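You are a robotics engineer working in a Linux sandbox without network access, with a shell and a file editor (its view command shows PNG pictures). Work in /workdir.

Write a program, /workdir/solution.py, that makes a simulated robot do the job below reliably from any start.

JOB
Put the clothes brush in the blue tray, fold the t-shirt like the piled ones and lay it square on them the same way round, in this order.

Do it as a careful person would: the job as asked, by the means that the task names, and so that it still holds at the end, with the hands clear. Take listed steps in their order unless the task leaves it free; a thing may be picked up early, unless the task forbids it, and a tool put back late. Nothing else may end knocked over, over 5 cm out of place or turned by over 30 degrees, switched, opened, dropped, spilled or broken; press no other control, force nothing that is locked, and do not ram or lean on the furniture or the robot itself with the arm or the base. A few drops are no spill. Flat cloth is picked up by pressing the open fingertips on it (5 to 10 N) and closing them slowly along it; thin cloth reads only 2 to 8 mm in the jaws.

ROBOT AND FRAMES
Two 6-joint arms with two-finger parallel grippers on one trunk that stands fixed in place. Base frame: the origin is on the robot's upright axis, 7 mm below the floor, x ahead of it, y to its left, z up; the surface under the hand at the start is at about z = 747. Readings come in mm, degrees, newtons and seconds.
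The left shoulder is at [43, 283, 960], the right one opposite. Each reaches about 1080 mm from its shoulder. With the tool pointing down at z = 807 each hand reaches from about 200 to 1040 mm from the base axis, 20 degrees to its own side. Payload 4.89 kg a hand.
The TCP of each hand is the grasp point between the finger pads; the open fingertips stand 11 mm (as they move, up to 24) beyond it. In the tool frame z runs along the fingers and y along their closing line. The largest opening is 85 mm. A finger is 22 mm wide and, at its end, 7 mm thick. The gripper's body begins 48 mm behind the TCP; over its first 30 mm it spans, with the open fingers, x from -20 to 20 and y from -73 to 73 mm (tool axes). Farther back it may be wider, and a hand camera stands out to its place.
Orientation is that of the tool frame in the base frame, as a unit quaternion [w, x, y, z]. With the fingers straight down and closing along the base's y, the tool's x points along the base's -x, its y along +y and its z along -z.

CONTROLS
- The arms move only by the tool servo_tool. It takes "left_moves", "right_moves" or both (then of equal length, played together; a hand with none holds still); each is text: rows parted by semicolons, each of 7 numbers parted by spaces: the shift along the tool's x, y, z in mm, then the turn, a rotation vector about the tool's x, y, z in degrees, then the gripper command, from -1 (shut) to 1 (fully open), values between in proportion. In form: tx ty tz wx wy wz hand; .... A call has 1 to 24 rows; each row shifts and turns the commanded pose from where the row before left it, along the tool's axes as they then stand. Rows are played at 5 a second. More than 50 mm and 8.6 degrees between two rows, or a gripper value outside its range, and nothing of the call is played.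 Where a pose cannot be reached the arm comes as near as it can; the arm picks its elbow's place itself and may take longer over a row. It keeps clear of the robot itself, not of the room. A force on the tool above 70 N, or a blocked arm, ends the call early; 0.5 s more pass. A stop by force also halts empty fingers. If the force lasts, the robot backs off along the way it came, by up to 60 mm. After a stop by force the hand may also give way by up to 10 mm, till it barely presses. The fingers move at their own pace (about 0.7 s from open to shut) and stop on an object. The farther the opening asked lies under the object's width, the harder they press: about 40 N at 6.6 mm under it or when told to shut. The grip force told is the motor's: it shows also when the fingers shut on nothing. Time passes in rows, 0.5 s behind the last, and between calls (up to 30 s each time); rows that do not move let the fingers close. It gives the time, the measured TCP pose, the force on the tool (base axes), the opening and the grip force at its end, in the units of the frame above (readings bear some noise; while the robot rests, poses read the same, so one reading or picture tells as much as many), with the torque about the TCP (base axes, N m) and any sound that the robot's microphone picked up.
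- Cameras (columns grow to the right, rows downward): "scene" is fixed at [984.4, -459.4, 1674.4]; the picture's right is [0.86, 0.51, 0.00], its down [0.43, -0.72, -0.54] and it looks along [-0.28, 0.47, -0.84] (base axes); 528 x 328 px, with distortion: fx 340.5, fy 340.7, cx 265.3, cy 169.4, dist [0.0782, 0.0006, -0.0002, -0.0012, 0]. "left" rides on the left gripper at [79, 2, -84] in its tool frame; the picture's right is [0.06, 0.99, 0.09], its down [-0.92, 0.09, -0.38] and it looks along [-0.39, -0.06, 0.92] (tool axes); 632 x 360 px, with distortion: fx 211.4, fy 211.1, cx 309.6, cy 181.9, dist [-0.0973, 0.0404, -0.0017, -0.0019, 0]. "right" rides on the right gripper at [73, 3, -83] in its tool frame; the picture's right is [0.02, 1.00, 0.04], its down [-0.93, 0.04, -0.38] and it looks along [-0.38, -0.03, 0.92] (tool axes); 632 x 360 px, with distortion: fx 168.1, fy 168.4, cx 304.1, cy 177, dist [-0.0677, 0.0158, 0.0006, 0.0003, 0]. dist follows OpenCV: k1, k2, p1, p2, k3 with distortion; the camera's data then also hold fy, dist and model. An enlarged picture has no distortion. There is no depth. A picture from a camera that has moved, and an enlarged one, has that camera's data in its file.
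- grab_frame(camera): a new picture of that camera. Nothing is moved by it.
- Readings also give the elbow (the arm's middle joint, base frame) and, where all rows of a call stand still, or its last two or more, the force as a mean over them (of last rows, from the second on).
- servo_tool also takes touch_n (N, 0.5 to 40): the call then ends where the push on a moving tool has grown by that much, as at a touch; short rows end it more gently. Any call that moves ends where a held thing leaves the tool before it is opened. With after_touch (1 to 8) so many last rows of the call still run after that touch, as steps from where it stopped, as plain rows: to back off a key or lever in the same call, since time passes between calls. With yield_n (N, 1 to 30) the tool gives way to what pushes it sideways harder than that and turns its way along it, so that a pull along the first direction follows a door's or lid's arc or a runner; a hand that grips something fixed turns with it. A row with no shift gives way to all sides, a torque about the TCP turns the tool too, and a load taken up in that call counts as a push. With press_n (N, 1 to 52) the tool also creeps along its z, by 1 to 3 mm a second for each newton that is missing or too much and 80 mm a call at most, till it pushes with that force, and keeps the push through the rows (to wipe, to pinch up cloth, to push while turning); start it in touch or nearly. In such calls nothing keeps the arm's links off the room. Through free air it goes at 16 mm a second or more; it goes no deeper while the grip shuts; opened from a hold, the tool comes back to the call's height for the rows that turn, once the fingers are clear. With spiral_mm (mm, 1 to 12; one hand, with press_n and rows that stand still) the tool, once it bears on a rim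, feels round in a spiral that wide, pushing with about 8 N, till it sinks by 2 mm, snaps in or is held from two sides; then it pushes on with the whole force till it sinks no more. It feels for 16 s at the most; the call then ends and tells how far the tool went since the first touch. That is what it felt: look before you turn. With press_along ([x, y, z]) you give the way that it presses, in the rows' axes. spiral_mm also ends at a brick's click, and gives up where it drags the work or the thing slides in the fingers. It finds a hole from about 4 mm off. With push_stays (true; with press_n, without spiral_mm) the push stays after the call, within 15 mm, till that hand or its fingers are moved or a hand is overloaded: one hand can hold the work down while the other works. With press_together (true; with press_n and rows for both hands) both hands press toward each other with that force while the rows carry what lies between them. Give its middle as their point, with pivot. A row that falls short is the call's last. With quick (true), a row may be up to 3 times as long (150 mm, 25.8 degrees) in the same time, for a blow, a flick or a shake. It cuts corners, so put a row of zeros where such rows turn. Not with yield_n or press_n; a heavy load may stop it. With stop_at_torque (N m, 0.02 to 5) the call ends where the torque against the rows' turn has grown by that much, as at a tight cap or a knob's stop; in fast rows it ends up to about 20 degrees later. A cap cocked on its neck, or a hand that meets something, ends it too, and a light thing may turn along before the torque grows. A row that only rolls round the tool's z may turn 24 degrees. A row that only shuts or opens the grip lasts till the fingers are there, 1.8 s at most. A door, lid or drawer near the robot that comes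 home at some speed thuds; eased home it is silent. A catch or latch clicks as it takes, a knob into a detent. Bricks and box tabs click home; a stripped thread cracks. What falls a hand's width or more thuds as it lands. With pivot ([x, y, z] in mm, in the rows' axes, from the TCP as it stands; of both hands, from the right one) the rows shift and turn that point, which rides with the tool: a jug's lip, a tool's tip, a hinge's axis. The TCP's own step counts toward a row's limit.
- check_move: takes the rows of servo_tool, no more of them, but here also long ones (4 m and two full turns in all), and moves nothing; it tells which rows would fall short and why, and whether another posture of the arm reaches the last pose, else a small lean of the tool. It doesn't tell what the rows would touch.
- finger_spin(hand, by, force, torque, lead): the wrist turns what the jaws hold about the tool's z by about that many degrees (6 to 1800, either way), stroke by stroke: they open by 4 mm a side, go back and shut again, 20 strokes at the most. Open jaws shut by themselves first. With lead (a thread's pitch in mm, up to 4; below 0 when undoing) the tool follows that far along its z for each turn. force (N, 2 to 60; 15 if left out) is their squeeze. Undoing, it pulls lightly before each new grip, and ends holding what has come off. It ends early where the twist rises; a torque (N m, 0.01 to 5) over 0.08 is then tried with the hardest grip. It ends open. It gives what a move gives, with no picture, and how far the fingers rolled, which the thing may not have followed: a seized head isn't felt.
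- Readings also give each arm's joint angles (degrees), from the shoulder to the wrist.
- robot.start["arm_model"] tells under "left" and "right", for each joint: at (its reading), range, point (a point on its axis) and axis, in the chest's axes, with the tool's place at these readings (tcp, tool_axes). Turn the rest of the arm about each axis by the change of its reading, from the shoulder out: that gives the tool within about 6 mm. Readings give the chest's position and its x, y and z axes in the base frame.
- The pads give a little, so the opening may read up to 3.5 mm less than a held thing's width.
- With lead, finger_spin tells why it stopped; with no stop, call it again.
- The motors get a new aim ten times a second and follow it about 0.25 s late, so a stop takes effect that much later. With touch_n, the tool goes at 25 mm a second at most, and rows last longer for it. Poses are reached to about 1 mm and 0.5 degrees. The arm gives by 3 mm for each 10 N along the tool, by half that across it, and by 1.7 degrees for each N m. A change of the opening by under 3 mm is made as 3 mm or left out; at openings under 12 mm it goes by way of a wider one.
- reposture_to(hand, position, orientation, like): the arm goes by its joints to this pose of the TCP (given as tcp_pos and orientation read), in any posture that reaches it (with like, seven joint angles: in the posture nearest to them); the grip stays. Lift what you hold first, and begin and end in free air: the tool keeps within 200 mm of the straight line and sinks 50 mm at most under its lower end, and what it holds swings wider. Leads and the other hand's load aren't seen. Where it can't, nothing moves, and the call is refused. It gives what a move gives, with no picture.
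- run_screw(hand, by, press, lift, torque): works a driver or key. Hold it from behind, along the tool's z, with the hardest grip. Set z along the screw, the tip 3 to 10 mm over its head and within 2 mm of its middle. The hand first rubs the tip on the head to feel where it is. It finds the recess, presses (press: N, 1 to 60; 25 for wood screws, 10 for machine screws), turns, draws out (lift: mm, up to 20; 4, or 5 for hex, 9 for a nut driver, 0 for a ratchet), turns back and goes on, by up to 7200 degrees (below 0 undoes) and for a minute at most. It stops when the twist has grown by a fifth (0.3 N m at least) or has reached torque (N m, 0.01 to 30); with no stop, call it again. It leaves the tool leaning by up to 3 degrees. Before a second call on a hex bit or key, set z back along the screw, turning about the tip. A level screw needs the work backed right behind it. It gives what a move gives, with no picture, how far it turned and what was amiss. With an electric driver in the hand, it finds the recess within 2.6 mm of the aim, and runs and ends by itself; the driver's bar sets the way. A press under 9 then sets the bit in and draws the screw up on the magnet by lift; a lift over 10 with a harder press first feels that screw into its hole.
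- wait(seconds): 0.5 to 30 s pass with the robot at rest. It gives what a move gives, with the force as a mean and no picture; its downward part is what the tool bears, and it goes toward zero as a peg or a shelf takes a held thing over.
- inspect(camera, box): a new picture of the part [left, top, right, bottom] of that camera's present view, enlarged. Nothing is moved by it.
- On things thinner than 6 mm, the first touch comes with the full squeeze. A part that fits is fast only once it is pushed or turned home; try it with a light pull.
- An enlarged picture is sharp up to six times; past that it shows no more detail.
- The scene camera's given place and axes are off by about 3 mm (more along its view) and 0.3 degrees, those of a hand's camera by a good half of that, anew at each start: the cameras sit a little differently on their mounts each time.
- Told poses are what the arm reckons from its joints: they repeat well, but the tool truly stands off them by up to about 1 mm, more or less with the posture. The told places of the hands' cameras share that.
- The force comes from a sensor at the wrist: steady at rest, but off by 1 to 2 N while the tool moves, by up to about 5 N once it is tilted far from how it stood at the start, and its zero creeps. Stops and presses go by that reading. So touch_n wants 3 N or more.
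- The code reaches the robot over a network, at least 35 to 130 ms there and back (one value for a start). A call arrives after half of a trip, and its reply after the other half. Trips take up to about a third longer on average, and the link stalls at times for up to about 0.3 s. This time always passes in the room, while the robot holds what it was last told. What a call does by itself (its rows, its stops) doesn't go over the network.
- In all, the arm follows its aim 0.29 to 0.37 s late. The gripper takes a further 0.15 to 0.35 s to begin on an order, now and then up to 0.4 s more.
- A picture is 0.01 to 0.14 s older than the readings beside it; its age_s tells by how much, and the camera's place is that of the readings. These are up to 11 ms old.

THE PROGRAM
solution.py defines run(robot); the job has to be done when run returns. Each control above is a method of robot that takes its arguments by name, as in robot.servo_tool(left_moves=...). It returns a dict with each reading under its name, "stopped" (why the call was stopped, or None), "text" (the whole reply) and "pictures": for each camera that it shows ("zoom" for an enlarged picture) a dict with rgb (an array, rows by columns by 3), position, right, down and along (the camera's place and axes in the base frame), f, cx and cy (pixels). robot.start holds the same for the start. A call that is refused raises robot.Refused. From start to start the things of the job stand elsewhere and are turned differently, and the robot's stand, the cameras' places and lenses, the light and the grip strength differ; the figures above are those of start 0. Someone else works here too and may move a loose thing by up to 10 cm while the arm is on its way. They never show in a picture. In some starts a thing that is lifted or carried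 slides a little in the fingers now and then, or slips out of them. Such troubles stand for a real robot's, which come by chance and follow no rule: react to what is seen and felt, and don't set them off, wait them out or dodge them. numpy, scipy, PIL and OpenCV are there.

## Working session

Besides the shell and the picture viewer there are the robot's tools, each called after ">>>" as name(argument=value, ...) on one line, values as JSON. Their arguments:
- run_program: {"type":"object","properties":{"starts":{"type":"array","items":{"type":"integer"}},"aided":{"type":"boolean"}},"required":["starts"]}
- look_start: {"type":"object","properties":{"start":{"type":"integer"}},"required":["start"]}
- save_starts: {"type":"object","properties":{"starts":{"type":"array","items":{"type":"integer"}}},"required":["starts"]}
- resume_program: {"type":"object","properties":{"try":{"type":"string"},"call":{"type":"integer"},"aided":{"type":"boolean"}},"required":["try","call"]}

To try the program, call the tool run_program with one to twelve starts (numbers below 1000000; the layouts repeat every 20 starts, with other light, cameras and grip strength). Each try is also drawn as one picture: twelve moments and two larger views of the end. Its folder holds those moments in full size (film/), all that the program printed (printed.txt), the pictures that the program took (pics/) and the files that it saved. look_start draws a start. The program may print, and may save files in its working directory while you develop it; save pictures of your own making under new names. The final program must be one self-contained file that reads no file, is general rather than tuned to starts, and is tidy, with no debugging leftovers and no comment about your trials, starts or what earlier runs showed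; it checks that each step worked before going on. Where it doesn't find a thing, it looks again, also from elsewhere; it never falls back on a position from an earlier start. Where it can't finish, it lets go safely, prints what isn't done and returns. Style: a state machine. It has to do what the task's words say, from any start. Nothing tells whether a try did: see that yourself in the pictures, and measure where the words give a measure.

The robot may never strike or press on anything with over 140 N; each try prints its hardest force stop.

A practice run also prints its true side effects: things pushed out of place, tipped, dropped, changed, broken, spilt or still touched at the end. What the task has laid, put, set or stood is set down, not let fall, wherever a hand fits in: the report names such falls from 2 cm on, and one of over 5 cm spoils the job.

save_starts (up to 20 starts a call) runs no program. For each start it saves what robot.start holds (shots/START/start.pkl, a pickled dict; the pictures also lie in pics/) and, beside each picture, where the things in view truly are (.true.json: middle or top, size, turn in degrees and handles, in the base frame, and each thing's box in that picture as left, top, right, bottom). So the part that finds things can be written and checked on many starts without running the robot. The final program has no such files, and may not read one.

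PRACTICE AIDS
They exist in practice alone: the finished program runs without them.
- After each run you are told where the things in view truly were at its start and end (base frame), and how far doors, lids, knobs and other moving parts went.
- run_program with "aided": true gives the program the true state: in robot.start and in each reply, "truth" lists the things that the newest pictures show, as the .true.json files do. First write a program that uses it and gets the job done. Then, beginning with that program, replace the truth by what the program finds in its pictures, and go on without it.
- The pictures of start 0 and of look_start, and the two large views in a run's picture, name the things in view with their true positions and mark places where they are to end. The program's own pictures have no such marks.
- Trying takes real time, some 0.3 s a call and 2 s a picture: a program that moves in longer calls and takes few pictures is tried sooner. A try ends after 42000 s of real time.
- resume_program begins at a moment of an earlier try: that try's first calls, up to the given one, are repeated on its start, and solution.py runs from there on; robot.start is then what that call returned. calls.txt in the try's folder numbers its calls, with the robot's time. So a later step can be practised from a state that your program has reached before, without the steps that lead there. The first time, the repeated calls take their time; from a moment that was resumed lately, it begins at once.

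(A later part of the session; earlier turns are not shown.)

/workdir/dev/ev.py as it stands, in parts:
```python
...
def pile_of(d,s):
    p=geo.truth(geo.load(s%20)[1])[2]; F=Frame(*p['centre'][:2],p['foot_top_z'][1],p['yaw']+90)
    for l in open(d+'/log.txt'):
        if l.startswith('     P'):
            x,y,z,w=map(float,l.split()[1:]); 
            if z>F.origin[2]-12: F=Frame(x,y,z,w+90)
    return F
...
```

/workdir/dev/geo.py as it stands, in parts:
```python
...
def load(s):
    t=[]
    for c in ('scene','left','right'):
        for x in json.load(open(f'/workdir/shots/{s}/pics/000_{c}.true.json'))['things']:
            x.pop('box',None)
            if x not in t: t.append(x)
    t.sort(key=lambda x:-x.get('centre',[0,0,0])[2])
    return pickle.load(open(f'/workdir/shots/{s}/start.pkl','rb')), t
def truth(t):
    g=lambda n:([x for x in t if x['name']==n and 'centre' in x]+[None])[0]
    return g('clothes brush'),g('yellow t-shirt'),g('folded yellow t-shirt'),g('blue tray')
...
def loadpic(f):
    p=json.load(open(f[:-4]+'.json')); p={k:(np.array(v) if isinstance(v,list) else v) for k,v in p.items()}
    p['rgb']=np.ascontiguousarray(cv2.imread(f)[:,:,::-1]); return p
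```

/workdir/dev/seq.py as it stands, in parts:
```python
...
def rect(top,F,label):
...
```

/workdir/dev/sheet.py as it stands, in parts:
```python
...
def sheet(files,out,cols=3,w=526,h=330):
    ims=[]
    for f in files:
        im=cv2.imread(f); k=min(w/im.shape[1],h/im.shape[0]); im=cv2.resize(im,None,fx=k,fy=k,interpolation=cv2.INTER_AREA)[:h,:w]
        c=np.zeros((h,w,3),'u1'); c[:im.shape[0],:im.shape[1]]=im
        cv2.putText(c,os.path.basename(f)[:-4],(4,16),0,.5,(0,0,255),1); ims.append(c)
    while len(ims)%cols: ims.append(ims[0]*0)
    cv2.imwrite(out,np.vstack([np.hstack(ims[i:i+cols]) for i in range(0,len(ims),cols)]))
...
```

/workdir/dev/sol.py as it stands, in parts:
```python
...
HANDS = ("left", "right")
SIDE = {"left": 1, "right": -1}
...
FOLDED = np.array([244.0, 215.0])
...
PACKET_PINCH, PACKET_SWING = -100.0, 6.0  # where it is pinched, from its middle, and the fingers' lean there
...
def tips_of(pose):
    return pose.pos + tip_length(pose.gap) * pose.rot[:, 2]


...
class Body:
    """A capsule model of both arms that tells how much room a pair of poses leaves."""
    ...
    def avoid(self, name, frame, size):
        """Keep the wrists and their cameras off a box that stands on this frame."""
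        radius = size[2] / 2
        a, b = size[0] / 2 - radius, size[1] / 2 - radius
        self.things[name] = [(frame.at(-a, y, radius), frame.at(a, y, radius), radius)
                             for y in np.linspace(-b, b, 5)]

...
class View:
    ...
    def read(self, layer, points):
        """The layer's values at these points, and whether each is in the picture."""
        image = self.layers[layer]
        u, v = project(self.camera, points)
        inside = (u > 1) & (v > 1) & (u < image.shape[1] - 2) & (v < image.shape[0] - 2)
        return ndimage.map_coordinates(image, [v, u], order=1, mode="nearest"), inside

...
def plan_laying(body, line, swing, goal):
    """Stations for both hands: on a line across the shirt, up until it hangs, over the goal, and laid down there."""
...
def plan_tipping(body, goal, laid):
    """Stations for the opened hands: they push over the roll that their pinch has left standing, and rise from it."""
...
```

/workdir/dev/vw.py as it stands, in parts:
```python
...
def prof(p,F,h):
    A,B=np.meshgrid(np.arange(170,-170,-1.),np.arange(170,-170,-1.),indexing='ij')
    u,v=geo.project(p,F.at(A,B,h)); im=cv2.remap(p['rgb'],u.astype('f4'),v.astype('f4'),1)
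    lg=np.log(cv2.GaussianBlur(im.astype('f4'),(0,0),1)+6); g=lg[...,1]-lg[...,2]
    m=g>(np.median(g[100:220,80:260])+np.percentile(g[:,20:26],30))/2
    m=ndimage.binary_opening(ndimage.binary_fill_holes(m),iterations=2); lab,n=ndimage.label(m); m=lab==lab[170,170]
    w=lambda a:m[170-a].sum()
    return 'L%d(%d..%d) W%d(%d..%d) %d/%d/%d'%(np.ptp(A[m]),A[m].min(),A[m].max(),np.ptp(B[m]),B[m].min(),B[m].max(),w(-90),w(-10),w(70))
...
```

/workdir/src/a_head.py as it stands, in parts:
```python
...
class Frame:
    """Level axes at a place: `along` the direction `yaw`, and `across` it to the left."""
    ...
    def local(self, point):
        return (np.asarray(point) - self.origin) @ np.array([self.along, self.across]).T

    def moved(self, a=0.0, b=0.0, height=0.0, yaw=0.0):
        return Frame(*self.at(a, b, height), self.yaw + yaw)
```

```bash
cd /workdir && cmp solution.py dev/final_039.py && for d in runs/039_start*; do echo "$d: $(cat $d/printed.txt | tr '\n' '|')  last: $(ls $d/pics | grep png | tail -3 | tr '\n' ' ')"; done; cat dev/vw.py; sed -n 1,60p dev/seq.py; cat dev/pk.py
```

```text
runs/039_start2000:   last: 157_left.png 158_right.png 173_zoom.png 
runs/039_start2001:   last: 137_left.png 138_right.png 153_zoom.png 
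runs/039_start2002:   last: 126_left.png 127_right.png 143_zoom.png 
runs/039_start2003:   last: 150_zoom.png 160_zoom.png 171_zoom.png 
runs/039_start2004:   last: 136_left.png 137_right.png 153_zoom.png 
runs/039_start2005:   last: 136_left.png 137_right.png 152_zoom.png 
runs/039_start2006:   last: 125_left.png 126_right.png 142_zoom.png 
runs/039_start2007:   last: 135_left.png 136_right.png 152_zoom.png 
runs/039_start2008:   last: 137_left.png 138_right.png 153_zoom.png 
runs/039_start2009:   last: 137_left.png 138_right.png 153_zoom.png 
runs/039_start2010:   last: 127_left.png 128_right.png 143_zoom.png 
runs/039_start2011:   last: 134_left.png 135_right.png 151_zoom.png 
# visual extents per stage and jaw readings of the cross pinches
from seq import *
from scipy import ndimage
def prof(p,F,h):
    A,B=np.meshgrid(np.arange(170,-170,-1.),np.arange(170,-170,-1.),indexing='ij')
    u,v=geo.project(p,F.at(A,B,h)); im=cv2.remap(p['rgb'],u.astype('f4'),v.astype('f4'),1)
    lg=np.log(cv2.GaussianBlur(im.astype('f4'),(0,0),1)+6); g=lg[...,1]-lg[...,2]
    m=g>(np.median(g[100:220,80:260])+np.percentile(g[:,20:26],30))/2
    m=ndimage.binary_opening(ndimage.binary_fill_holes(m),iterations=2); lab,n=ndimage.label(m); m=lab==lab[170,170]
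    w=lambda a:m[170-a].sum()
    return 'L%d(%d..%d) W%d(%d..%d) %d/%d/%d'%(np.ptp(A[m]),A[m].min(),A[m].max(),np.ptp(B[m]),B[m].min(),B[m].max(),w(-90),w(-10),w(70))
for d in [d for a in sys.argv[1:] for d in sorted(glob.glob(f'/workdir/runs/{a}*'),key=lambda d:int(d.split('start')[-1]))]:
    s=int(d.split('start')[-1]); F=pile_of(d,s); tag=None; got={}
    files=sorted(f for f in glob.glob(d+'/pics/*.png') if not os.path.basename(f).startswith('000')); i=-1; st=''; G=[]
    for l in open(d+'/log.txt'):
        if l.startswith('=='): st=l.split()[1]
        if 'press_n' in l and st in('fold_across','lift_packet'): G.append(','.join(re.findall(r' g([0-9.]+)',l)))
        if l.startswith('@@'):
            tag=l.split()[1]
            if tag=='packet' and 'packet' not in got: K=Frame(*map(float,l.split()[2:]))
        if re.match(r'#\d+ (inspe|grab_)',l):
            i+=1
            if tag: got[tag]=files[i]
            tag=None
    if 'top' in got: print(s,' '.join(G),'| pk',prof(geo.loadpic(got['packet']),K,20),'| top',prof(geo.loadpic(got['top']),F,20))
# usage: seq.py RUNPREFIX... : every top view (hand camera above the pile) rectified + following scene zoom
import sys,glob,os,cv2,numpy as np
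sys.path.insert(0,'/workdir/dev')
from ev import *
def rect(top,F,label):
    A,B=np.meshgrid(np.arange(160,-160,-1.),np.arange(150,-150,-1.),indexing='ij')
    u,v=geo.project(top,F.at(A,B,14)); im=cv2.remap(top['rgb'],u.astype('f4'),v.astype('f4'),1)
    lg=np.log(cv2.GaussianBlur(im.astype('f4'),(0,0),1)+6); g=lg[...,1]-lg[...,2]
    m=g>(np.median(g[100:220,60:240])+np.median(g[:,:6]))/2
    from scipy import ndimage
    m=ndimage.binary_fill_holes(m); lab,n=ndimage.label(m); m=lab==lab[160,150]
    prof=' '.join('%d:%d..%d'%(a,B[160-a][m[160-a]].min(),B[160-a][m[160-a]].max()) for a in(-100,-50,0,40,75) if m[160-a].any())
    print('  ',label,'a %d..%d b %d..%d |'%(A[m].min(),A[m].max(),B[m].min(),B[m].max()),prof)
    im=np.clip(im*(215/np.percentile(im[m][:,0],80)),0,255).astype('u1')
    for k,c in ((0,(0,0,255)),(25,(255,0,0))): cv2.rectangle(im,(150-108-k,160-122-k),(150+108+k,160+122+k),c,1)
    cv2.putText(im,label,(3,12),0,.45,(255,255,255),1); return im
if __name__=='__main__':
  tiles=[]
  for d in [d for a in sys.argv[2:] for d in sorted(glob.glob(f'/workdir/runs/{a}*'),key=lambda d:int(d.split('start')[-1]))]:
    s=int(d.split('start')[-1]); F=pile_of(d,s); tag=None
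    L=lambda q:'(%d %d %d)'%(*F.local(q).round(),q[2]-F.origin[2])
    files=sorted(f for f in glob.glob(d+'/pics/*.png') if not os.path.basename(f).startswith('000')); i=-1
    lines=open(d+'/log.txt').read().splitlines()
    n=sum(1 for l in lines if re.match(r'#\d+ (inspe|grab_)',l)); files=files[len(files)-n:]
    for k,l in enumerate(lines):
        if l.startswith('@@'): tag=l.split()[1]
        if re.match(r'#\d+ (inspe|grab_)',l):
            i+=1
            if tag and tag in sys.argv[1].split(','):
                p=geo.loadpic(files[i])
                if tag=='top':
                    tiles.append(rect(p,F,f'{s} {i}'))
                    if k+1<len(lines) and lines[k+1].startswith('     T'):
                        t=ast.literal_eval(re.sub(r'([a-z_]+):',r'"\1":',lines[k+1][7:])); print('      cor',*map(L,t['corners']),'neck',L(t['neck']),'top',round(t['top_z']-F.origin[2]))
                else:
                    z=p['rgb']; h,w=z.shape[:2]; c=min(h,w); z=cv2.resize(z[h//2-c//2:h//2+c//2,w//2-int(c*.47):w//2+int(c*.47)],(300,320),interpolation=cv2.INTER_AREA).copy()
                    cv2.putText(z,f'{s} {tag}',(3,12),0,.45,(255,0,0),1); tiles.append(z)
            tag=None
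  n=min(6,len(tiles))
  while len(tiles)%n: tiles.append(tiles[0]*0)
  cv2.imwrite('/workdir/dev/sheet.png',np.vstack([np.hstack(tiles[i:i+n]) for i in range(0,len(tiles),n)])[:,:,::-1])
# packet on the table, hanging states and the final state
from seq import *
T=lambda l:ast.literal_eval(re.sub(r'([a-z_]+):',r'"\1":',l[7:]))
tiles=[]; tags=sys.argv[1].split(',')
import io,contextlib
for d in [d for a in sys.argv[2:] for d in sorted(glob.glob(f'/workdir/runs/{a}*'),key=lambda d:int(d.split('start')[-1]))]:
    s=int(d.split('start')[-1]); F=pile_of(d,s); tag=None; got={}
    files=sorted(f for f in glob.glob(d+'/pics/*.png') if not os.path.basename(f).startswith('000')); i=-1
    lines=open(d+'/log.txt').read().splitlines()+['']
    for k,l in enumerate(lines):
        if l.startswith('@@'):
            tag=l.split()[1]
            if tag=='packet' and 'packet' not in got: K=Frame(*map(float,l.split()[2:]))
        if ' servo ' in l: last=l
        if re.match(r'#\d+ (inspe|grab_)',l):
            i+=1
            if tag: got[tag]=(files[i],T(lines[k+1]) if lines[k+1].startswith('     T') else None,last)
            tag=None
    if 'top' not in got: continue
    out=str(s)
    for tag in ('hang','packet','over','top'):
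        f,t,last=got.get(tag,(0,0,0))
        if not t: continue
        if tag in('hang','over'):
            z=np.mean([float(x) for x in re.findall(r',([0-9.]+)\] F',last)])-24
            out+=' | hang n%d h%d,%d w%d g%s'%(z-t['neck'][2],*(z-np.array(t['own_corners'])[:2,2]),np.linalg.norm(np.subtract(*t['own_corners'][:2])),','.join(re.findall(r' g([0-9]+)',last)))
        else:
            G=K if tag=='packet' else F; c=G.local(np.array(t['corners'])); L=lambda q:'(%d %d)'%tuple(G.local(q).round())
            out+=' | %s a%d b%d..%d neck%s hem%s%s top%d'%(tag,c[:,0].min(),c[:,1].min(),c[:,1].max(),L(t['neck']),*map(L,t['own_corners'][:2]),t['top_z']-G.origin[2])
    print(out)
    for tag in tags:
        if tag not in got: tiles.append(np.zeros((320,300,3),'u1')); continue
        p=geo.loadpic(got[tag][0])
        if tag in('top','packet'):
            with contextlib.redirect_stdout(io.StringIO()): tiles.append(rect(p,K if tag=='packet' else F,f'{s} {tag}'))
        else:
            z=p['rgb']; h,w=z.shape[:2]; c=min(h,w); z=cv2.resize(z[h//2-c//2:h//2+c//2,w//2-int(c*.47):w//2+int(c*.47)],(300,320),interpolation=cv2.INTER_AREA).copy()
            cv2.putText(z,f'{s} {tag}',(3,12),0,.45,(255,0,0),1); tiles.append(z)
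n=6 if 6%len(tags)==0 else 8
while len(tiles)%n: tiles.append(tiles[0]*0)
cv2.imwrite('/workdir/dev/sheet.png',np.vstack([np.hstack(tiles[i:i+n]) for i in range(0,len(tiles),n)])[:,:,::-1])
```

```bash
cd /workdir/dev && cat ev.py | head -40; ls ../runs/039_start2000 ../runs/039_start2000/film; cat > fin.py <<'E'
# last top view of hook-less runs
from seq import *
import io,contextlib
exec(open('vw.py').read().split("for d in")[0])
tiles=[]
for d in [d for a in sys.argv[1:] for d in sorted(glob.glob(f'/workdir/runs/{a}*'),key=lambda d:int(d.split('start')[-1]))]:
    s=int(d.split('start')[-1])
    p=geo.truth(geo.load(s%20)[1])[2]; F=Frame(*p['centre'][:2], p['foot_top_z'][1], p['yaw']+90)
    f=sorted(glob.glob(d+'/pics/*.png'))[-1]; pic=geo.loadpic(f)
    with contextlib.redirect_stdout(io.StringIO()): t=rect(pic,F,str(s))
    tiles.append(cv2.resize(t,None,fx=1.25,fy=1.25))
    print(s,F.origin.round(),round(F.yaw),prof(pic,F,20),open(d+'/printed.txt').read().replace('\n',' | '))
n=4
while len(tiles)%n: tiles.append(tiles[0]*0)
cv2.imwrite('/workdir/dev/sheet.png',np.vstack([np.hstack(tiles[i:i+n]) for i in range(0,len(tiles),n)])[:,:,::-1])
E
python3 fin.py 039
```

```text
import sys,glob,re,ast,os,cv2,numpy as np
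sys.path.insert(0,'/workdir/dev')
import geo
from sol import Frame
def truths(d):
    out=[]
    for l in open(d+'/log.txt'):
        if l.startswith('     T'): out.append(ast.literal_eval(re.sub(r'([a-z_]+):',r'"\1":',re.sub(r'lies_open: [0-9.]+,','',l[7:]))))
    return out
def pile_of(d,s):
    p=geo.truth(geo.load(s%20)[1])[2]; F=Frame(*p['centre'][:2],p['foot_top_z'][1],p['yaw']+90)
    for l in open(d+'/log.txt'):
        if l.startswith('     P'):
            x,y,z,w=map(float,l.split()[1:]); 
            if z>F.origin[2]-12: F=Frame(x,y,z,w+90)
    return F
if __name__=='__main__':
  tiles=[]
  for d in [d for a in sys.argv[1:] for d in sorted(glob.glob(f'/workdir/runs/{a}*'),key=lambda d:int(d.split('start')[-1]))]:
    s=int(d.split('start')[-1]); F=pile_of(d,s); T=truths(d)
    L=lambda q:'(%d %d %d)'%(*F.local(q).round(),q[2]-F.origin[2])
    if T: t=T[-1]; print(s,'cor',*map(L,t['corners']),'hem',*map(L,t['own_corners'][:2]),'slv',*map(L,t['own_corners'][2:]),'neck',L(t['neck']),'top',round(t['top_z']-F.origin[2]))
    pics=[geo.loadpic(f) for f in sorted(glob.glob(d+'/pics/*.png'))[-5:]]
    top=min(pics[::-1],key=lambda p:np.linalg.norm(F.local(p['position']))//60)
    A,B=np.meshgrid(np.arange(165,-165,-1.),np.arange(150,-150,-1.),indexing='ij')
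    u,v=geo.project(top,F.at(A,B,14)); im=cv2.remap(top['rgb'],u.astype('f4'),v.astype('f4'),1)
    for m,c in ((0,(0,0,255)),(25,(255,0,0))): cv2.rectangle(im,(150-108-m,165-122-m),(150+108+m,165+122+m),c,1)
    cv2.putText(im,os.path.basename(d),(3,12),0,.45,(255,255,255),1)
    z=pics[-1]['rgb']; h,w=z.shape[:2]; z=z[int(h*.08):int(h*.98),max(0,w//2-int(h*.5)):w//2+int(h*.5)]
    tiles.append(np.hstack([im,cv2.resize(z,(360,330),interpolation=cv2.INTER_AREA)]))
  n=2 if len(tiles)<5 else 3
  while len(tiles)%n: tiles.append(tiles[0]*0)
  cv2.imwrite('/workdir/dev/sheet.png',np.vstack([np.hstack(tiles[i:i+n]) for i in range(0,len(tiles),n)])[:,:,::-1])
../runs/039_start2000:
calls.txt
film
film.png
pics
printed.txt
solution.py

../runs/039_start2000/film:
00_0s.png
01_18s.png
02_39s.png
03_56s.png
04_73s.png
05_89s.png
06_110s.png
07_135s.png
08_161s.png
09_181s.png
10_213s.png
11_250s.png
2000 [624. 350. 809.] 11 L246(-117..129) W210(-107..103) 192/203/208 
2001 [395. 313. 796.] -24 L252(-133..119) W212(-113..99) 194/207/212 
2002 [473. 331. 805.] 10 L250(-119..131) W218(-106..112) 201/209/218 
2003 [501. 292. 803.] 19 L254(-141..113) W228(-123..105) 191/219/227 
2004 [426. 337. 807.] 3 L250(-117..133) W220(-114..106) 187/206/221 
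2005 [345. 429. 811.] 1 L257(-131..126) W227(-115..112) 191/213/227 
2006 [430. 349. 797.] -1 L253(-135..118) W221(-115..106) 196/213/218 
2007 [409. 359. 800.] 0 L243(-127..116) W207(-105..102) 189/199/206 
2008 [488. 343. 799.] 14 L245(-111..134) W215(-110..105) 188/200/212 
2009 [410. 437. 803.] 21 L241(-119..122) W214(-105..109) 196/207/213 
2010 [360. 420. 801.] -4 L254(-132..122) W222(-108..114) 198/211/222 
2011 [421. 418. 799.] -25 L253(-143..110) W219(-110..109) 188/209/219 
```

View /workdir/dev/sheet.png

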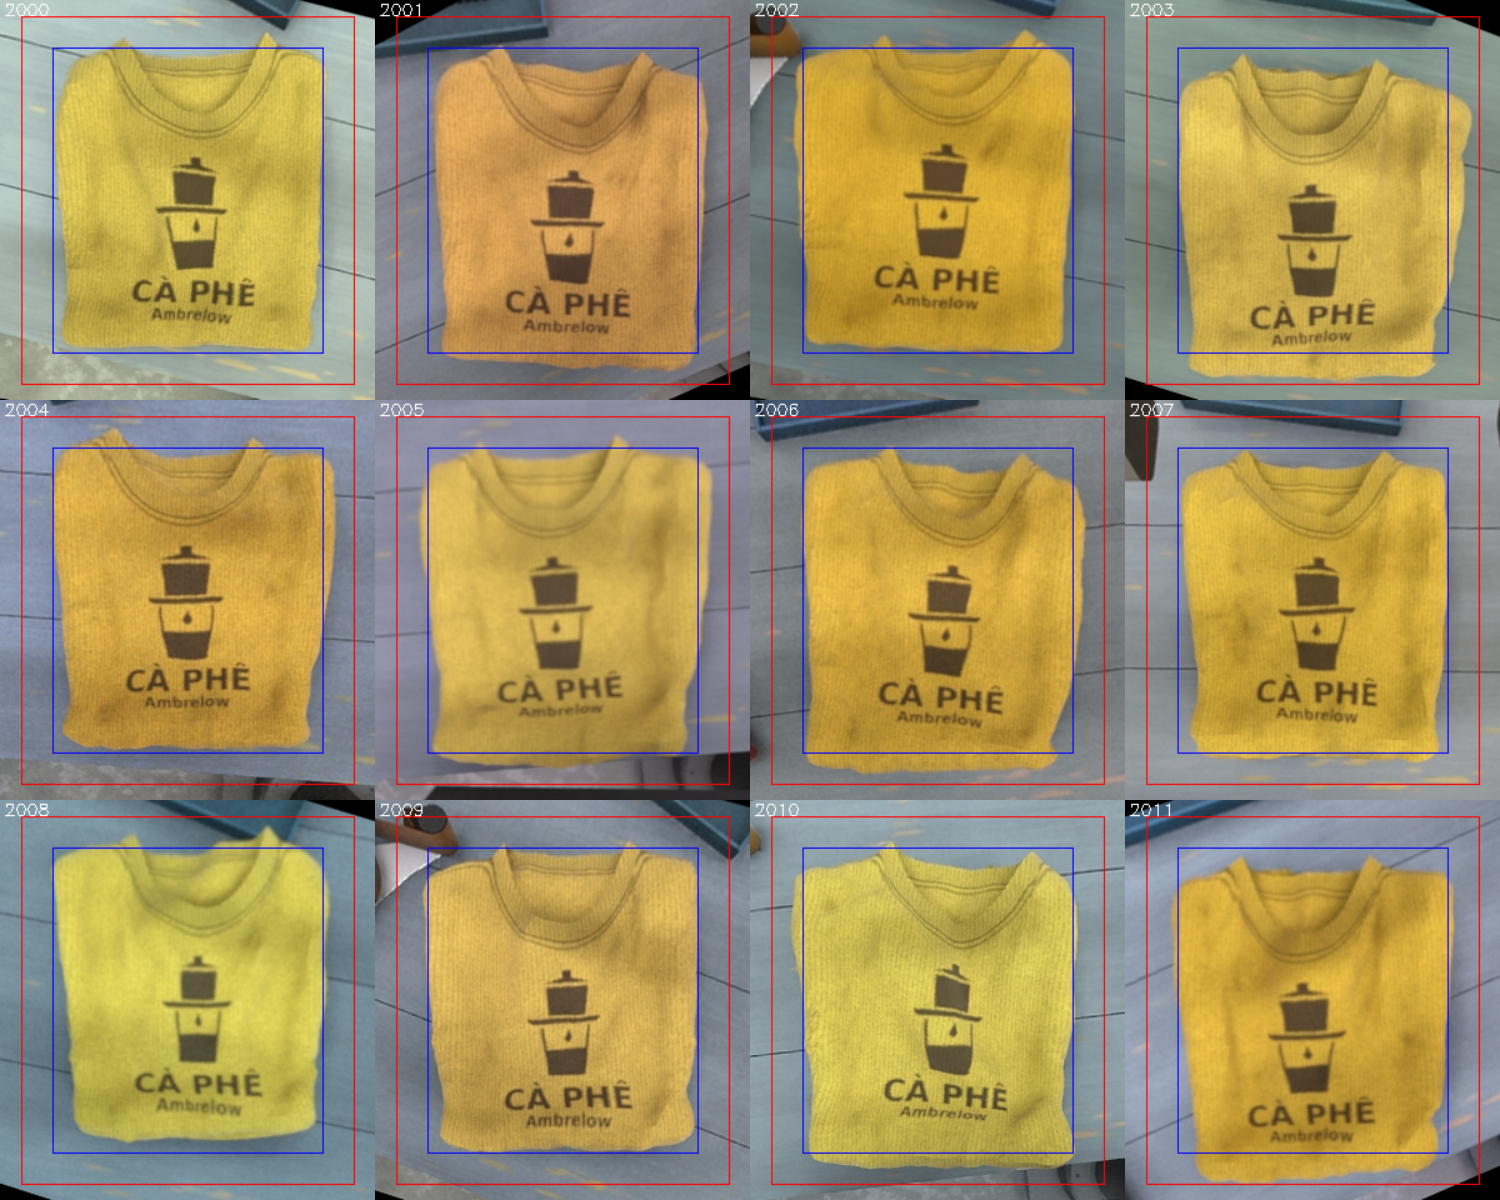

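```bash
cd /workdir/dev && cat hook.py full.py; head -5 ../runs/039_start2003/calls.txt | cut -c1-300; grep -n "== lift_packet" -A60 ../runs/038_start671/log.txt | cut -c1-330
```

```text
import time as _time, os as _os
START=int(_os.getcwd().split('start')[-1]) if 'start' in _os.getcwd() else -1
class Spy:
    def __init__(s,r): s._r=r; s._t=_time.time(); s._n=0; s.start=r.start; s.Refused=r.Refused; s.f=open('log.txt','w')
    def say(s,*a): print(*a,file=s.f,flush=True)
    def __getattr__(s,name):
        def call(**kw):
            rep=getattr(s._r,name)(**kw); s._n+=1
            opt={k:v for k,v in kw.items() if 'moves' not in k}
            line=f"#{s._n} {name[:5]} {opt or ''} real={_time.time()-s._t:.0f}"
            if 'left_tcp_pos' in rep and name in('servo_tool','wait'):
                line+=f" t={rep['time']}"+''.join(f" | {h[0]} {rep[h+'_tcp_pos']} F{rep[h+'_contact_force']} g{rep[h+'_finger_gap']}/{rep[h+'_gripper_force']}" for h in HANDS if h+'_moves' in kw or name=='wait').replace(', ',',')
            if name=='check_move':
                if 'short' not in rep['text']: return rep
                line+=' '+rep['text'][:200]
            else: line+=''.join(' '+l for l in rep['text'].splitlines() if 'out of reach' in l or 'sound' in l or 'hear' in l)
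            s.say(line,(rep.get('stopped') or '')[:90])
            if name in('inspect','grab_frame'):
                for t in rep.get('truth') or []:
                    if t['name']=='yellow t-shirt': s.say('     T',str({k:v for k,v in t.items() if k not in('name','box','centre')}).replace('.0,',',').replace('.0]',']').replace(', ',',').replace("'",''))
                P=[t for t in rep.get('truth') or [] if t['name']=='folded yellow t-shirt' and 'centre' in t]
                if P: t=max(P,key=lambda t:t['centre'][2]); s.say('     P',*t['centre'][:2],t['foot_top_z'][1],t['yaw'])
            return rep
        return call
def _fr(f): return 'None' if f is None else '(%.0f %.0f %.0f %.1f)'%(*f.origin,f.yaw)
Frame.__repr__=_fr
def snap(job,c,r):
    pic=job.robot.start['pictures']['scene']; u,v=project(pic,np.asarray(c,float)); k=pic['f']*r/((c-pic['position'])@pic['along'])
    if 10<u<518 and 10<v<318: job.robot.inspect(camera='scene',box=[int(max(0,u-1.4*k)),int(max(0,v-k)),int(min(528,u+1.4*k)),int(min(328,v+k))])
_run=run; PEEK=True
def _wrap(name):
    f=getattr(Job,name)
    def g(self):
        self.robot.say('==',name)
        print('==',name,file=open('notes.txt','a'))
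        if name=='check_pile': self.robot.say('@@ top')
        if name=='pat_sides' and PEEK and not self.tries['pat']: self.robot.say('@@ top'); self.eyes.look_with_one(self.pile.origin,180,380)
        if name=='examine_packet': self.robot.say('@@ packet',*self.packet.origin,self.packet.yaw)
        if name=='lay_packet': self.robot.say('@@ over'); snap(self,self.pile.at(100,0,140),200)
        try: return f(self)
        finally:
            self.robot.say('   =>',name,'shirt',self.shirt,'pile',self.pile,'tray',self.tray,'brush',self.brush,'table %.1f'%self.table)
            if name=='finish':
                self.robot.say('@@ after'); snap(self,self.pile.origin,170); print('real',round(_time.time()-self.robot._t))
    g.__name__=name; setattr(Job,name,g)
for _n in 'survey feel_table look_for_brush aim_at_brush grasp_brush carry_brush set_brush_down examine_shirt draw_back stroke_flap fold_side fold_across examine_packet examine_pile lift_packet lay_packet pat_sides check_pile finish recover'.split(): _wrap(_n)
def run(robot): _run(Spy(robot))
def _log(name,fmt):
    f=globals()[name]
    def g(*a,**k):
        r=f(*a,**k); print('   ~',name,fmt(r),file=open('notes.txt','a')); return r
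    globals()[name]=g
_log('bare_area',int); _log('sticking_out',int); _log('find_print',repr); _log('covered_places',lambda p:(p.min(0),p.max(0)))
_log('find_flaps',lambda F:[(round(f.depth),int(f.area)) for f in F]); _log('fit_outline',lambda r:(r[0],round(r[1],2)))
_log('find_packet',repr); _log('lies_there',int)
_lay=Job.lay_down
def _l(self,goal):
    if goal is not self.pile: self.robot.say('@@ hang'); snap(self,goal.at(100,0,140),200)
    _lay(self,goal)
Job.lay_down=_l
1 0.1 s check_move
2 2.3 s servo_tool
3 2.4 s inspect
4 2.5 s inspect
5 2.9 s check_move
154:== lift_packet
155-#104 servo  real=1295 t=168.7 | l [470.4,81.4,809.4] F[1.0,-0.3,0.4] g64.5/0.1 | r [474.1,-36.8,809.9] F[-0.5,1.4,0.0] g64.5/0.0 
156-#106 grab_ {'camera': 'left'} real=1296 
157-     T {corners: [[464,117,769],[474,-74,768],[694,-71,762],[677,136,761]],top_z: 782,own_corners: [[669,113,742],[673,-30,741],[601,11,742],[607,34,741]],lies_open: 0.28,neck: [697,23,738]}
158-     P 421.0 418.0 799.0 -115.0
159-#107 grab_ {'camera': 'right'} real=1296 
160-     T {corners: [[464,117,769],[474,-74,768],[694,-71,762],[677,136,761]],top_z: 782,own_corners: [[669,113,742],[673,-30,741],[601,11,742],[607,34,741]],lies_open: 0.28,neck: [697,23,738]}
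161-     P 421.0 418.0 799.0 -115.0
162-#108 servo  real=1305 t=170.5 | l [472.0,81.9,769.6] F[0.4,-1.1,0.4] g64.5/0.5 | r [478.5,-35.9,768.5] F[-0.9,1.4,0.2] g64.5/0.1 
163-#109 servo {'press_n': 8} real=1378 t=173.6 | l [475.1,79.0,769.2] F[2.4,-3.1,11.8] g8.4/39.2 | r [480.9,-32.6,768.1] F[1.8,2.7,12.9] g7.2/38.9 
164-#110 servo  real=1484 t=177.8 | l [658.4,93.5,1079.9] F[0.2,-1.1,-0.3] g8.1/37.9 | r [664.8,-28.5,1078.6] F[-0.8,2.8,-0.7] g6.9/38.7 
165-#111 servo  real=1570 t=181.7 | l [538.9,431.0,1082.1] F[0.2,-0.1,-0.8] g8.1/37.2 | r [488.1,319.5,1078.4] F[-0.5,1.6,-0.2] g6.9/37.7 
166-   => lift_packet shirt (263 29 736 -0.6) pile (420 419 798 -25.0) tray (691 429 736 84.9) brush (691 433 736 84.8) table 736.2
167-== lay_packet
168-@@ over
169-#112 inspe {'camera': 'scene', 'box': [66, 70, 374, 290]} real=1573 
170-     T {corners: [[456,300,935],[518,262,879],[598,452,883],[535,467,1025]],top_z: 1096,own_corners: [[543,405,868],[509,335,867],[492,385,932],[505,394,929]],lies_open: 0.1,neck: [530,357,859]}
171-     P 421.0 418.0 799.0 -115.0
172-#113 grab_ {'camera': 'left'} real=1577 
173-     T {corners: [[454,301,935],[515,263,879],[596,452,883],[535,468,1025]],top_z: 1096,own_corners: [[540,406,868],[506,336,866],[491,386,932],[503,395,929]],lies_open: 0.1,neck: [527,359,858]}
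174-     P 421.0 418.0 799.0 -115.0
175-#114 grab_ {'camera': 'right'} real=1580 
176-     T {corners: [[456,300,935],[519,261,880],[600,452,884],[535,467,1024]],top_z: 1096,own_corners: [[545,404,868],[510,334,867],[493,385,931],[506,394,929]],lies_open: 0.1,neck: [532,357,859]}
177-     P 421.0 418.0 799.0 -115.0
178-#115 servo  real=1679 t=186.4 | l [381.3,503.4,852.1] F[0.6,0.5,-0.6] g8.1/36.4 | r [326.5,391.6,848.9] F[0.2,3.3,-0.4] g6.9/37.6 
179-#116 servo {'touch_n': 4} real=1730 t=188.2 | l [381.2,503.5,838.5] F[-0.3,0.5,-0.6] g8.1/36.6 | r [326.9,392.0,837.4] F[-0.7,2.8,1.2] g6.9/38.2 stopped in row 6 (right hand): the force on the tool changed by as much as was asked; the 
180-#117 servo  real=1756 t=189.6 | l [382.0,503.7,839.1] F[-0.8,1.5,0.1] g31.5/0.1 | r [326.8,391.1,836.7] F[-1.5,2.0,0.2] g30.9/0.0 
181-#118 servo  real=1783 t=192.9 | l [385.7,503.3,892.7] F[-0.2,2.0,-0.7] g30.0/0.0 | r [329.0,392.8,893.1] F[-1.2,2.1,-0.8] g30.9/0.0 
182-   => lay_packet shirt (263 29 736 -0.6) pile (420 419 798 -25.0) tray (691 429 736 84.9) brush (691 433 736 84.8) table 736.2
183-== pat_sides
184-@@ top
185-#120 servo  real=1787 t=198.6 | l [459.4,416.4,1090.7] F[-0.3,0.2,-0.3] g85.2/0.1 | r [401.1,-638.8,1205.3] F[-0.3,0.0,0.1] g84.9/0.1 
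186-#121 servo  real=1788 t=199.6 | l [459.6,416.0,1090.8] F[-0.1,0.0,-0.5] g85.2/0.0 | r [401.2,-638.9,1204.9] F[-0.2,0.1,-0.1] g84.9/0.1 
187-#122 inspe {'camera': 'left', 'box': [203, 8, 416, 212]} real=1788 
188-     T {corners: [[268,381,832],[465,283,816],[548,488,808],[349,557,831]],top_z: 843,own_corners: [[516,427,804],[478,355,803],[426,411,804],[442,425,804]],lies_open: 0.28,neck: [514,371,800]}
189-     P 421.0 418.0 799.0 -115.0
190-#124 servo  real=1792 t=205.2 | l [534.6,549.2,863.7] F[0.1,0.0,0.1] g50.4/0.1 | r [399.7,247.4,864.5] F[-0.7,0.8,0.4] g50.1/0.1 
191-#126 servo {'touch_n': 5} real=1794 t=207.8 | l [534.5,548.2,824.0] F[0.3,0.1,0.7] g50.4/0.1 | r [395.9,246.4,825.2] F[-0.6,0.7,-0.3] g50.1/0.0 
192-#127 servo {'touch_n': 12} real=1810 t=211.2 | l [509.7,493.1,824.2] F[0.4,0.4,-0.1] g50.4/0.1 | r [421.4,300.7,824.3] F[-0.7,0.6,-0.6] g50.1/0.0 
193-#128 servo  real=1820 t=213.3 | l [535.1,547.9,827.5] F[0.1,-0.1,-0.2] g50.4/0.0 | r [395.4,245.8,828.3] F[-0.5,1.1,-0.1] g50.1/0.1 
194-   => pat_sides shirt (263 29 736 -0.6) pile (420 419 798 -25.0) tray (691 429 736 84.9) brush (691 433 736 84.8) table 736.2
195-== check_pile
196-@@ top
197-#130 servo  real=1824 t=218.8 | l [456.2,414.5,1092.1] F[0.3,0.1,-0.7] g85.2/0.0 | r [397.0,-640.1,1201.9] F[0.1,0.5,0.5] g84.9/0.0 
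198-#131 inspe {'camera': 'left', 'box': [202, 9, 415, 213]} real=1825 
199-     T {corners: [[268,380,832],[466,286,815],[548,475,813],[349,557,831]],top_z: 843,own_corners: [[516,426,804],[478,356,803],[426,411,804],[442,425,804]],lies_open: 0.28,neck: [514,371,800]}
200-     P 421.0 418.0 799.0 -115.0
201-   => check_pile shirt (263 29 736 -0.6) pile (420 419 798 -25.0) tray (691 429 736 84.9) brush (691 433 736 84.8) table 736.2
202-== finish
203-#133 servo  real=1826 t=221.6 | l [398.9,641.0,1198.5] F[0.2,-0.6,0.0] g85.2/0.1 | r [399.6,-639.8,1200.1] F[-0.1,0.2,-0.1] g84.9/0.1 
204-   => finish shirt (263 29 736 -0.6) pile (420 419 798 -25.0) tray (691 429 736 84.9) brush (691 433 736 84.8) table 736.2
205-@@ after
206-#134 inspe {'camera': 'scene', 'box': [134, 167, 378, 328]} real=1827 
207-     T {corners: [[268,380,832],[466,286,815],[548,475,813],[349,557,831]],top_z: 843,own_corners: [[516,426,804],[478,356,803],[426,411,804],[442,425,804]],lies_open: 0.28,neck: [514,371,800]}
```

```bash
cd /workdir/dev && python3 pk.py top 038 | cut -c1-330; python3 vw.py 038
```

```text
660 | hang n207 h223,214 w87 g7,6 | packet a-118 b-110..93 neck(114 -13) hem(100 40)(88 -60) top37 | hang n191 h204,192 w57 g7,7 | top a-109 b-97..97 neck(113 -15) hem(104 24)(80 -45) top37
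661 | hang n209 h218,222 w101 g6,7 | packet a-113 b-92..102 neck(113 9) hem(92 53)(90 -53) top39 | hang n194 h203,192 w94 g6,8 | top a-121 b-103..103 neck(103 -5) hem(107 49)(83 -64) top45
663 | hang n211 h219,213 w108 g6,6 | packet a-126 b-107..105 neck(109 8) hem(84 67)(90 -53) top42 | hang n199 h196,197 w77 g7,6 | top a-126 b-110..114 neck(110 0) hem(97 54)(95 -26) top37
664 | hang n211 h216,218 w121 g7,9 | packet a-125 b-105..94 neck(110 -6) hem(87 70)(85 -56) top41 | hang n198 h209,192 w105 g7,9 | top a-135 b-110..103 neck(103 -15) hem(102 51)(74 -59) top43
665 | hang n203 h222,216 w82 g6,6 | packet a-103 b-106..104 neck(112 9) hem(98 39)(94 -50) top39 | hang n188 h206,188 w63 g7,8 | top a-117 b-99..103 neck(102 5) hem(97 14)(87 -51) top45
667 | hang n205 h222,211 w90 g7,7 | packet a-103 b-108..101 neck(114 -16) hem(94 43)(98 -48) top41 | hang n196 h201,210 w97 g7,7 | top a-111 b-99..104 neck(113 -12) hem(106 42)(118 -48) top38
668 | hang n207 h222,223 w93 g7,7 | packet a-99 b-103..100 neck(118 -2) hem(94 44)(91 -48) top42 | hang n185 h190,197 w67 g8,7 | top a-120 b-96..99 neck(107 0) hem(96 19)(105 -47) top38
669 | hang n208 h218,215 w105 g7,7 | packet a-121 b-105..105 neck(115 -4) hem(92 69)(87 -52) top44 | hang n200 h206,199 w76 g7,7 | top a-117 b-105..104 neck(119 -11) hem(104 47)(89 -43) top39
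671 | hang n208 h214,215 w125 g6,7 | packet a-125 b-101..110 neck(108 -2) hem(79 88)(85 -55) top45 | hang n197 h188,189 w77 g8,6 | top a-123 b-100..105 neck(104 -3) hem(83 47)(78 -32) top44
673 | hang n210 h220,222 w111 g7,7 | packet a-117 b-111..89 neck(109 -11) hem(88 57)(82 -67) top48 | hang n198 h183,192 w97 g7,7 | top a-124 b-105..94 neck(103 -7) hem(75 36)(86 -64) top43
676 | hang n204 h222,218 w99 g6,7 | packet a-113 b-101..99 neck(117 -1) hem(99 54)(93 -50) top38 | hang n196 h206,190 w87 g7,8 | top a-121 b-110..97 neck(118 -12) hem(105 45)(90 -41) top39
679 | hang n204 h217,213 w113 g8,6 | packet a-102 b-115..102 neck(123 3) hem(104 52)(98 -63) top41 | hang n190 h198,190 w80 g7,8 | top a-108 b-113..97 neck(119 -2) hem(99 22)(97 -53) top38
660 8.4,7.2 8.8,8.4 | pk L256(-126..130) W219(-113..106) 199/208/216 | top L243(-122..121) W212(-110..102) 187/200/212
661 6.7,7.5 6.7,8.4 | pk L247(-125..122) W210(-101..109) 188/204/210 | top L241(-132..109) W219(-115..104) 187/205/213
663 7.0,6.7 7.8,7.0 | pk L256(-138..118) W223(-111..112) 193/208/221 | top L253(-138..115) W228(-115..113) 192/217/226
664 8.0,9.7 7.6,9.7 | pk L253(-132..121) W223(-107..116) 195/210/218 | top L259(-141..118) W213(-113..100) 192/207/211
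665 7.7,7.2 8.0,8.3 | pk L240(-118..122) W218(-110..108) 200/206/218 | top L243(-133..110) W216(-111..105) 192/213/210
667 8.5,7.9 7.6,8.5 | pk L244(-122..122) W220(-109..111) 195/209/218 | top L241(-115..126) W213(-102..111) 196/205/210
668 8.2,7.4 9.0,8.6 | pk L237(-109..128) W218(-112..106) 191/196/218 | top L244(-126..118) W215(-104..111) 190/200/214
669 7.2,8.1 7.5,7.5 | pk L257(-136..121) W222(-111..111) 203/210/218 | top L249(-124..125) W216(-107..109) 190/205/215
671 6.9,8.1 8.4,7.2 | pk L258(-141..117) W226(-107..119) 197/214/216 | top L252(-140..112) W218(-107..111) 197/215/218
673 7.3,7.3 8.2,7.9 | pk L260(-139..121) W218(-115..103) 194/206/211 | top L256(-141..115) W217(-115..102) 196/209/217
676 7.2,8.1 8.4,9.6 | pk L249(-127..122) W216(-105..111) 196/202/211 | top L248(-122..126) W217(-112..105) 193/206/215
679 8.8,7.3 9.2,8.8 | pk L242(-117..125) W229(-118..111) 201/210/228 | top L241(-119..122) W217(-118..99) 198/211/214
```

```bash
cd /workdir/dev && cat > ba.py <<'E'
# pile before / packet on the table / pile after
from seq import *
import io,contextlib
tiles=[]
for name in sys.argv[1:]:
    d='/workdir/runs/'+name; s=int(d.split('start')[-1])
    p=geo.truth(geo.load(s%20)[1])[2]; F=Frame(*p['centre'][:2], p['foot_top_z'][1], p['yaw']+90)
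    fs=sorted(glob.glob(d+'/pics/*.png'))
    near=[f for f in fs[:-1] if 'zoom' in f and np.linalg.norm(F.local(geo.loadpic(f)['position']))<130]
    with contextlib.redirect_stdout(io.StringIO()):
        tiles+= [rect(geo.loadpic(near[-1]),F.moved(height=-22),f'{s} before'),rect(geo.loadpic(fs[-1]),F,f'{s} after')]
n=4
while len(tiles)%n: tiles.append(tiles[0]*0)
cv2.imwrite('/workdir/dev/sheet.png',np.vstack([np.hstack(tiles[i:i+n]) for i in range(0,len(tiles),n)])[:,:,::-1])
E
python3 ba.py 039_start2003 039_start2011 039_start2008 039_start2001
```

```text
(no output)
```

View /workdir/dev/sheet.png

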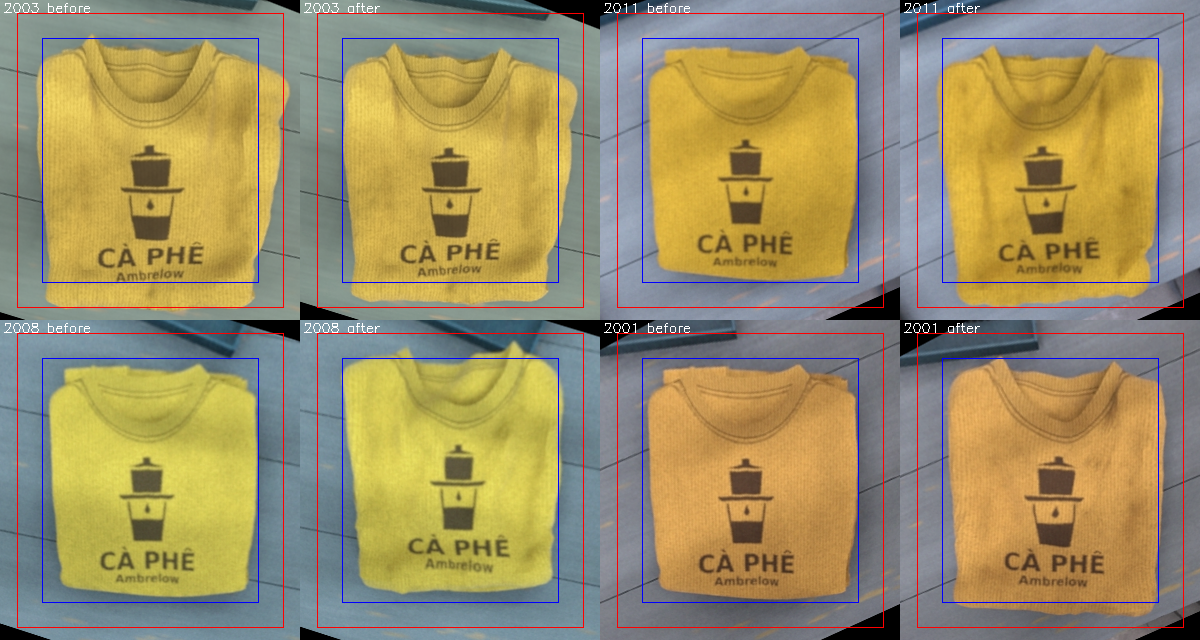

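View /workdir/runs/039_start2003/film.png

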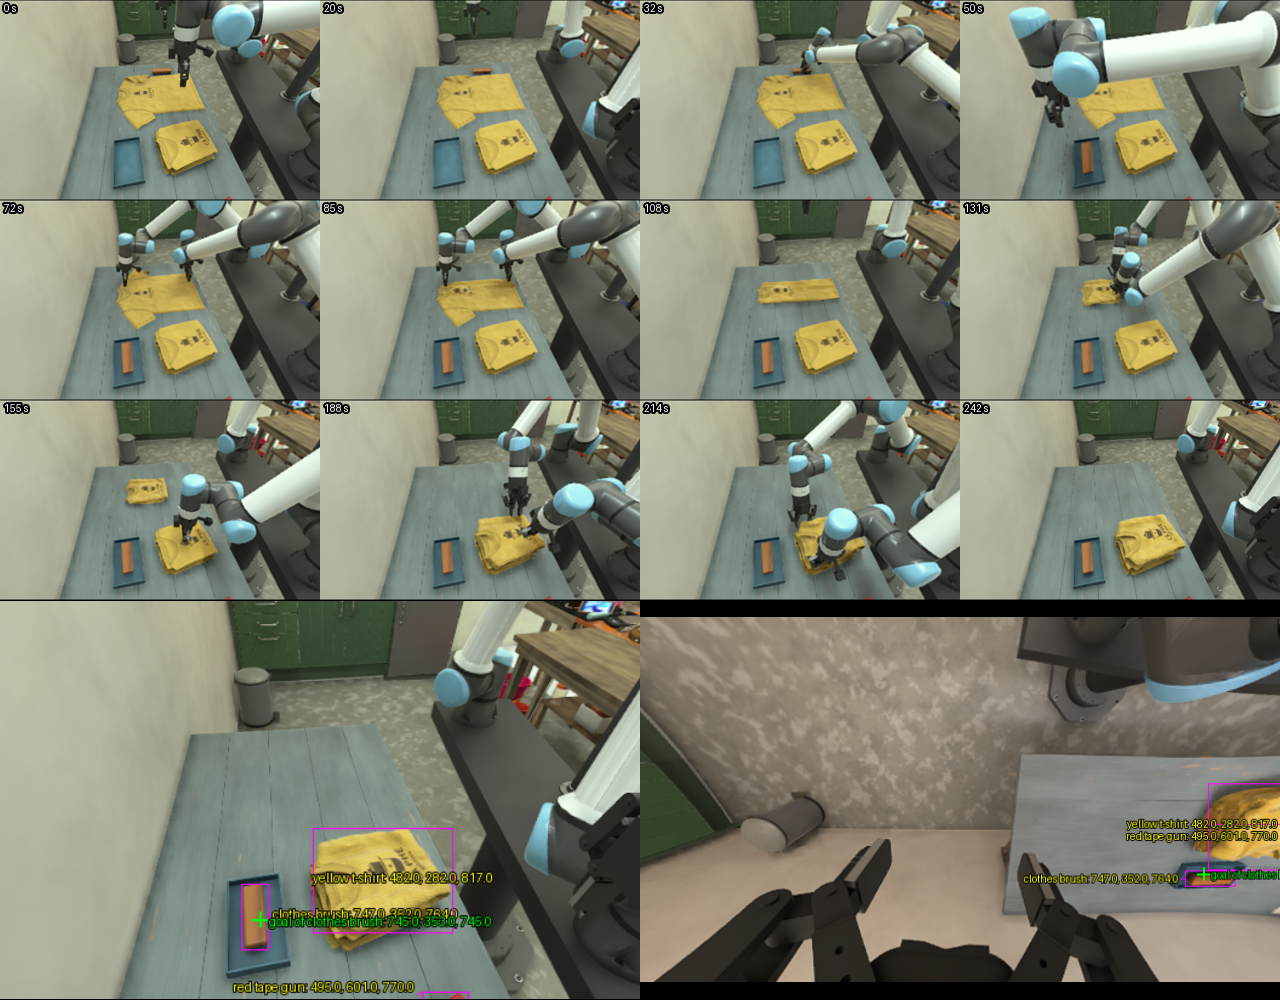

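```bash
cd /workdir/dev && cat > tp.py <<'E'
import geo,numpy as np,sys
from sol import *
import multiprocessing as mp
res={0:[-122,-117-3],1:[-132,-133-3],2:[-119-3],3:[-138,-141-3],4:[-141,-117-3],5:[-133,-131-3],6:[-135-3],7:[-115,-127-3],8:[-126,-111-3],9:[-124,-119-3],10:[-132-3],11:[-140,-143-3],13:[-141],16:[-122],19:[-119]}
def desc(F,st):
    o=''
    for h in HANDS:
        z=st[h].rot[:,2]; t=tips_of(st[h])
        o+=' %s sw%+3d in%+3d a%d h%d'%(h[0],np.degrees(np.arctan2(z@F.along,-z[2])),np.degrees(np.arcsin(-SIDE[h]*z@F.across)),F.local(t)[0],t[2]-F.origin[2])
    return o
def one(s):
    st,tr=geo.load(s)[:2]; T=geo.truth(tr); p=T[2]; F=Frame(*p['centre'][:2],p['foot_top_z'][1],p['yaw']+90)
    sh=[t for t in T if isinstance(t,dict) and t.get('name')=='yellow t-shirt']
    table=F.origin[2]-62
    n=np.array(sh[0]['neck']) if sh else None
    K=Frame(n[0]-160,n[1],table,0)
    b=Body(st); b.floor=table+120; b.avoid('pile',F.moved(height=-62),[*FOLDED,67])
    plan=plan_laying(b,K.moved(PACKET_PINCH),PACKET_SWING,F)
    b.floor=F.origin[2]+110
    tip=plan_tipping(b,F,plan[-1])
    return '%2d %-13s laid%s | tip%s'%(s,res.get(s),desc(F,plan[-1]),desc(F,tip[0]))
print('\n'.join(mp.Pool(4).map(one,range(20))))
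E
python3 tp.py
```

```text
 0 [-122, -120]  laid l sw +9 in+22 a-72 h34 r sw+10 in+26 a-72 h34 | tip l sw-10 in+22 a-121 h39 r sw -9 in+26 a-121 h40
 1 [-132, -136]  laid l sw +0 in+22 a-71 h34 r sw -9 in+26 a-72 h34 | tip l sw-30 in+22 a-120 h44 r sw-40 in+26 a-121 h46
 2 [-122]        laid l sw+10 in+22 a-71 h34 r sw +9 in+26 a-71 h34 | tip l sw-10 in+22 a-121 h39 r sw-10 in+26 a-121 h40
 3 [-138, -144]  laid l sw+10 in+22 a-71 h34 r sw+10 in+26 a-72 h34 | tip l sw-10 in+22 a-120 h39 r sw-10 in+25 a-121 h40
 4 [-141, -120]  laid l sw +0 in+22 a-72 h34 r sw+10 in+26 a-71 h34 | tip l sw-20 in+22 a-121 h42 r sw-10 in+26 a-120 h40
 5 [-133, -134]  laid l sw-30 in+22 a-72 h33 r sw-39 in+26 a-72 h33 | tip l sw-50 in+22 a-101 h47 r sw-49 in+26 a-101 h47
 6 [-138]        laid l sw +9 in+22 a-72 h34 r sw +9 in+26 a-72 h34 | tip l sw-10 in+22 a-120 h39 r sw-20 in+26 a-121 h42
 7 [-115, -130]  laid l sw +0 in+22 a-72 h34 r sw+10 in+26 a-72 h34 | tip l sw-29 in+22 a-111 h44 r sw-19 in+26 a-111 h42
 8 [-126, -114]  laid l sw +9 in+22 a-71 h34 r sw +9 in+26 a-72 h34 | tip l sw-10 in+22 a-121 h39 r sw-10 in+26 a-121 h40
 9 [-124, -122]  laid l sw +0 in+22 a-72 h34 r sw +9 in+26 a-72 h34 | tip l sw-30 in+22 a-121 h44 r sw-20 in+26 a-120 h42
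10 [-135]        laid l sw-20 in+22 a-71 h33 r sw-40 in+25 a-71 h33 | tip l sw-50 in+22 a-100 h47 r sw-50 in+25 a-100 h47
11 [-140, -146]  laid l sw-20 in+22 a-71 h33 r sw -9 in+26 a-71 h34 | tip l sw-49 in+22 a-121 h47 r sw-39 in+26 a-121 h46
12 None          laid l sw +0 in+22 a-71 h34 r sw+10 in+26 a-72 h34 | tip l sw-20 in+22 a-120 h42 r sw-10 in+25 a-121 h40
13 [-141]        laid l sw -9 in+22 a-72 h34 r sw +0 in+26 a-71 h34 | tip l sw-29 in+21 a-121 h44 r sw-20 in+26 a-120 h42
14 None          laid l sw+10 in+22 a-71 h34 r sw+10 in+26 a-72 h34 | tip l sw-10 in+22 a-120 h39 r sw-10 in+26 a-121 h40
15 None          laid l sw +9 in+22 a-72 h34 r sw +9 in+26 a-72 h34 | tip l sw -9 in+22 a-121 h39 r sw-10 in+26 a-121 h40
16 [-122]        laid l sw+10 in+22 a-71 h34 r sw+10 in+25 a-71 h34 | tip l sw-10 in+22 a-121 h39 r sw-10 in+25 a-121 h40
17 None          laid l sw+10 in+22 a-72 h34 r sw +9 in+26 a-72 h34 | tip l sw -9 in+21 a-120 h39 r sw-10 in+26 a-120 h40
18 None          laid l sw+10 in+22 a-72 h34 r sw+10 in+26 a-71 h34 | tip l sw -9 in+22 a-121 h39 r sw-10 in+26 a-120 h40
19 [-119]        laid l sw +9 in+21 a-71 h34 r sw+10 in+26 a-72 h34 | tip l sw-10 in+21 a-121 h39 r sw-10 in+25 a-121 h40
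```

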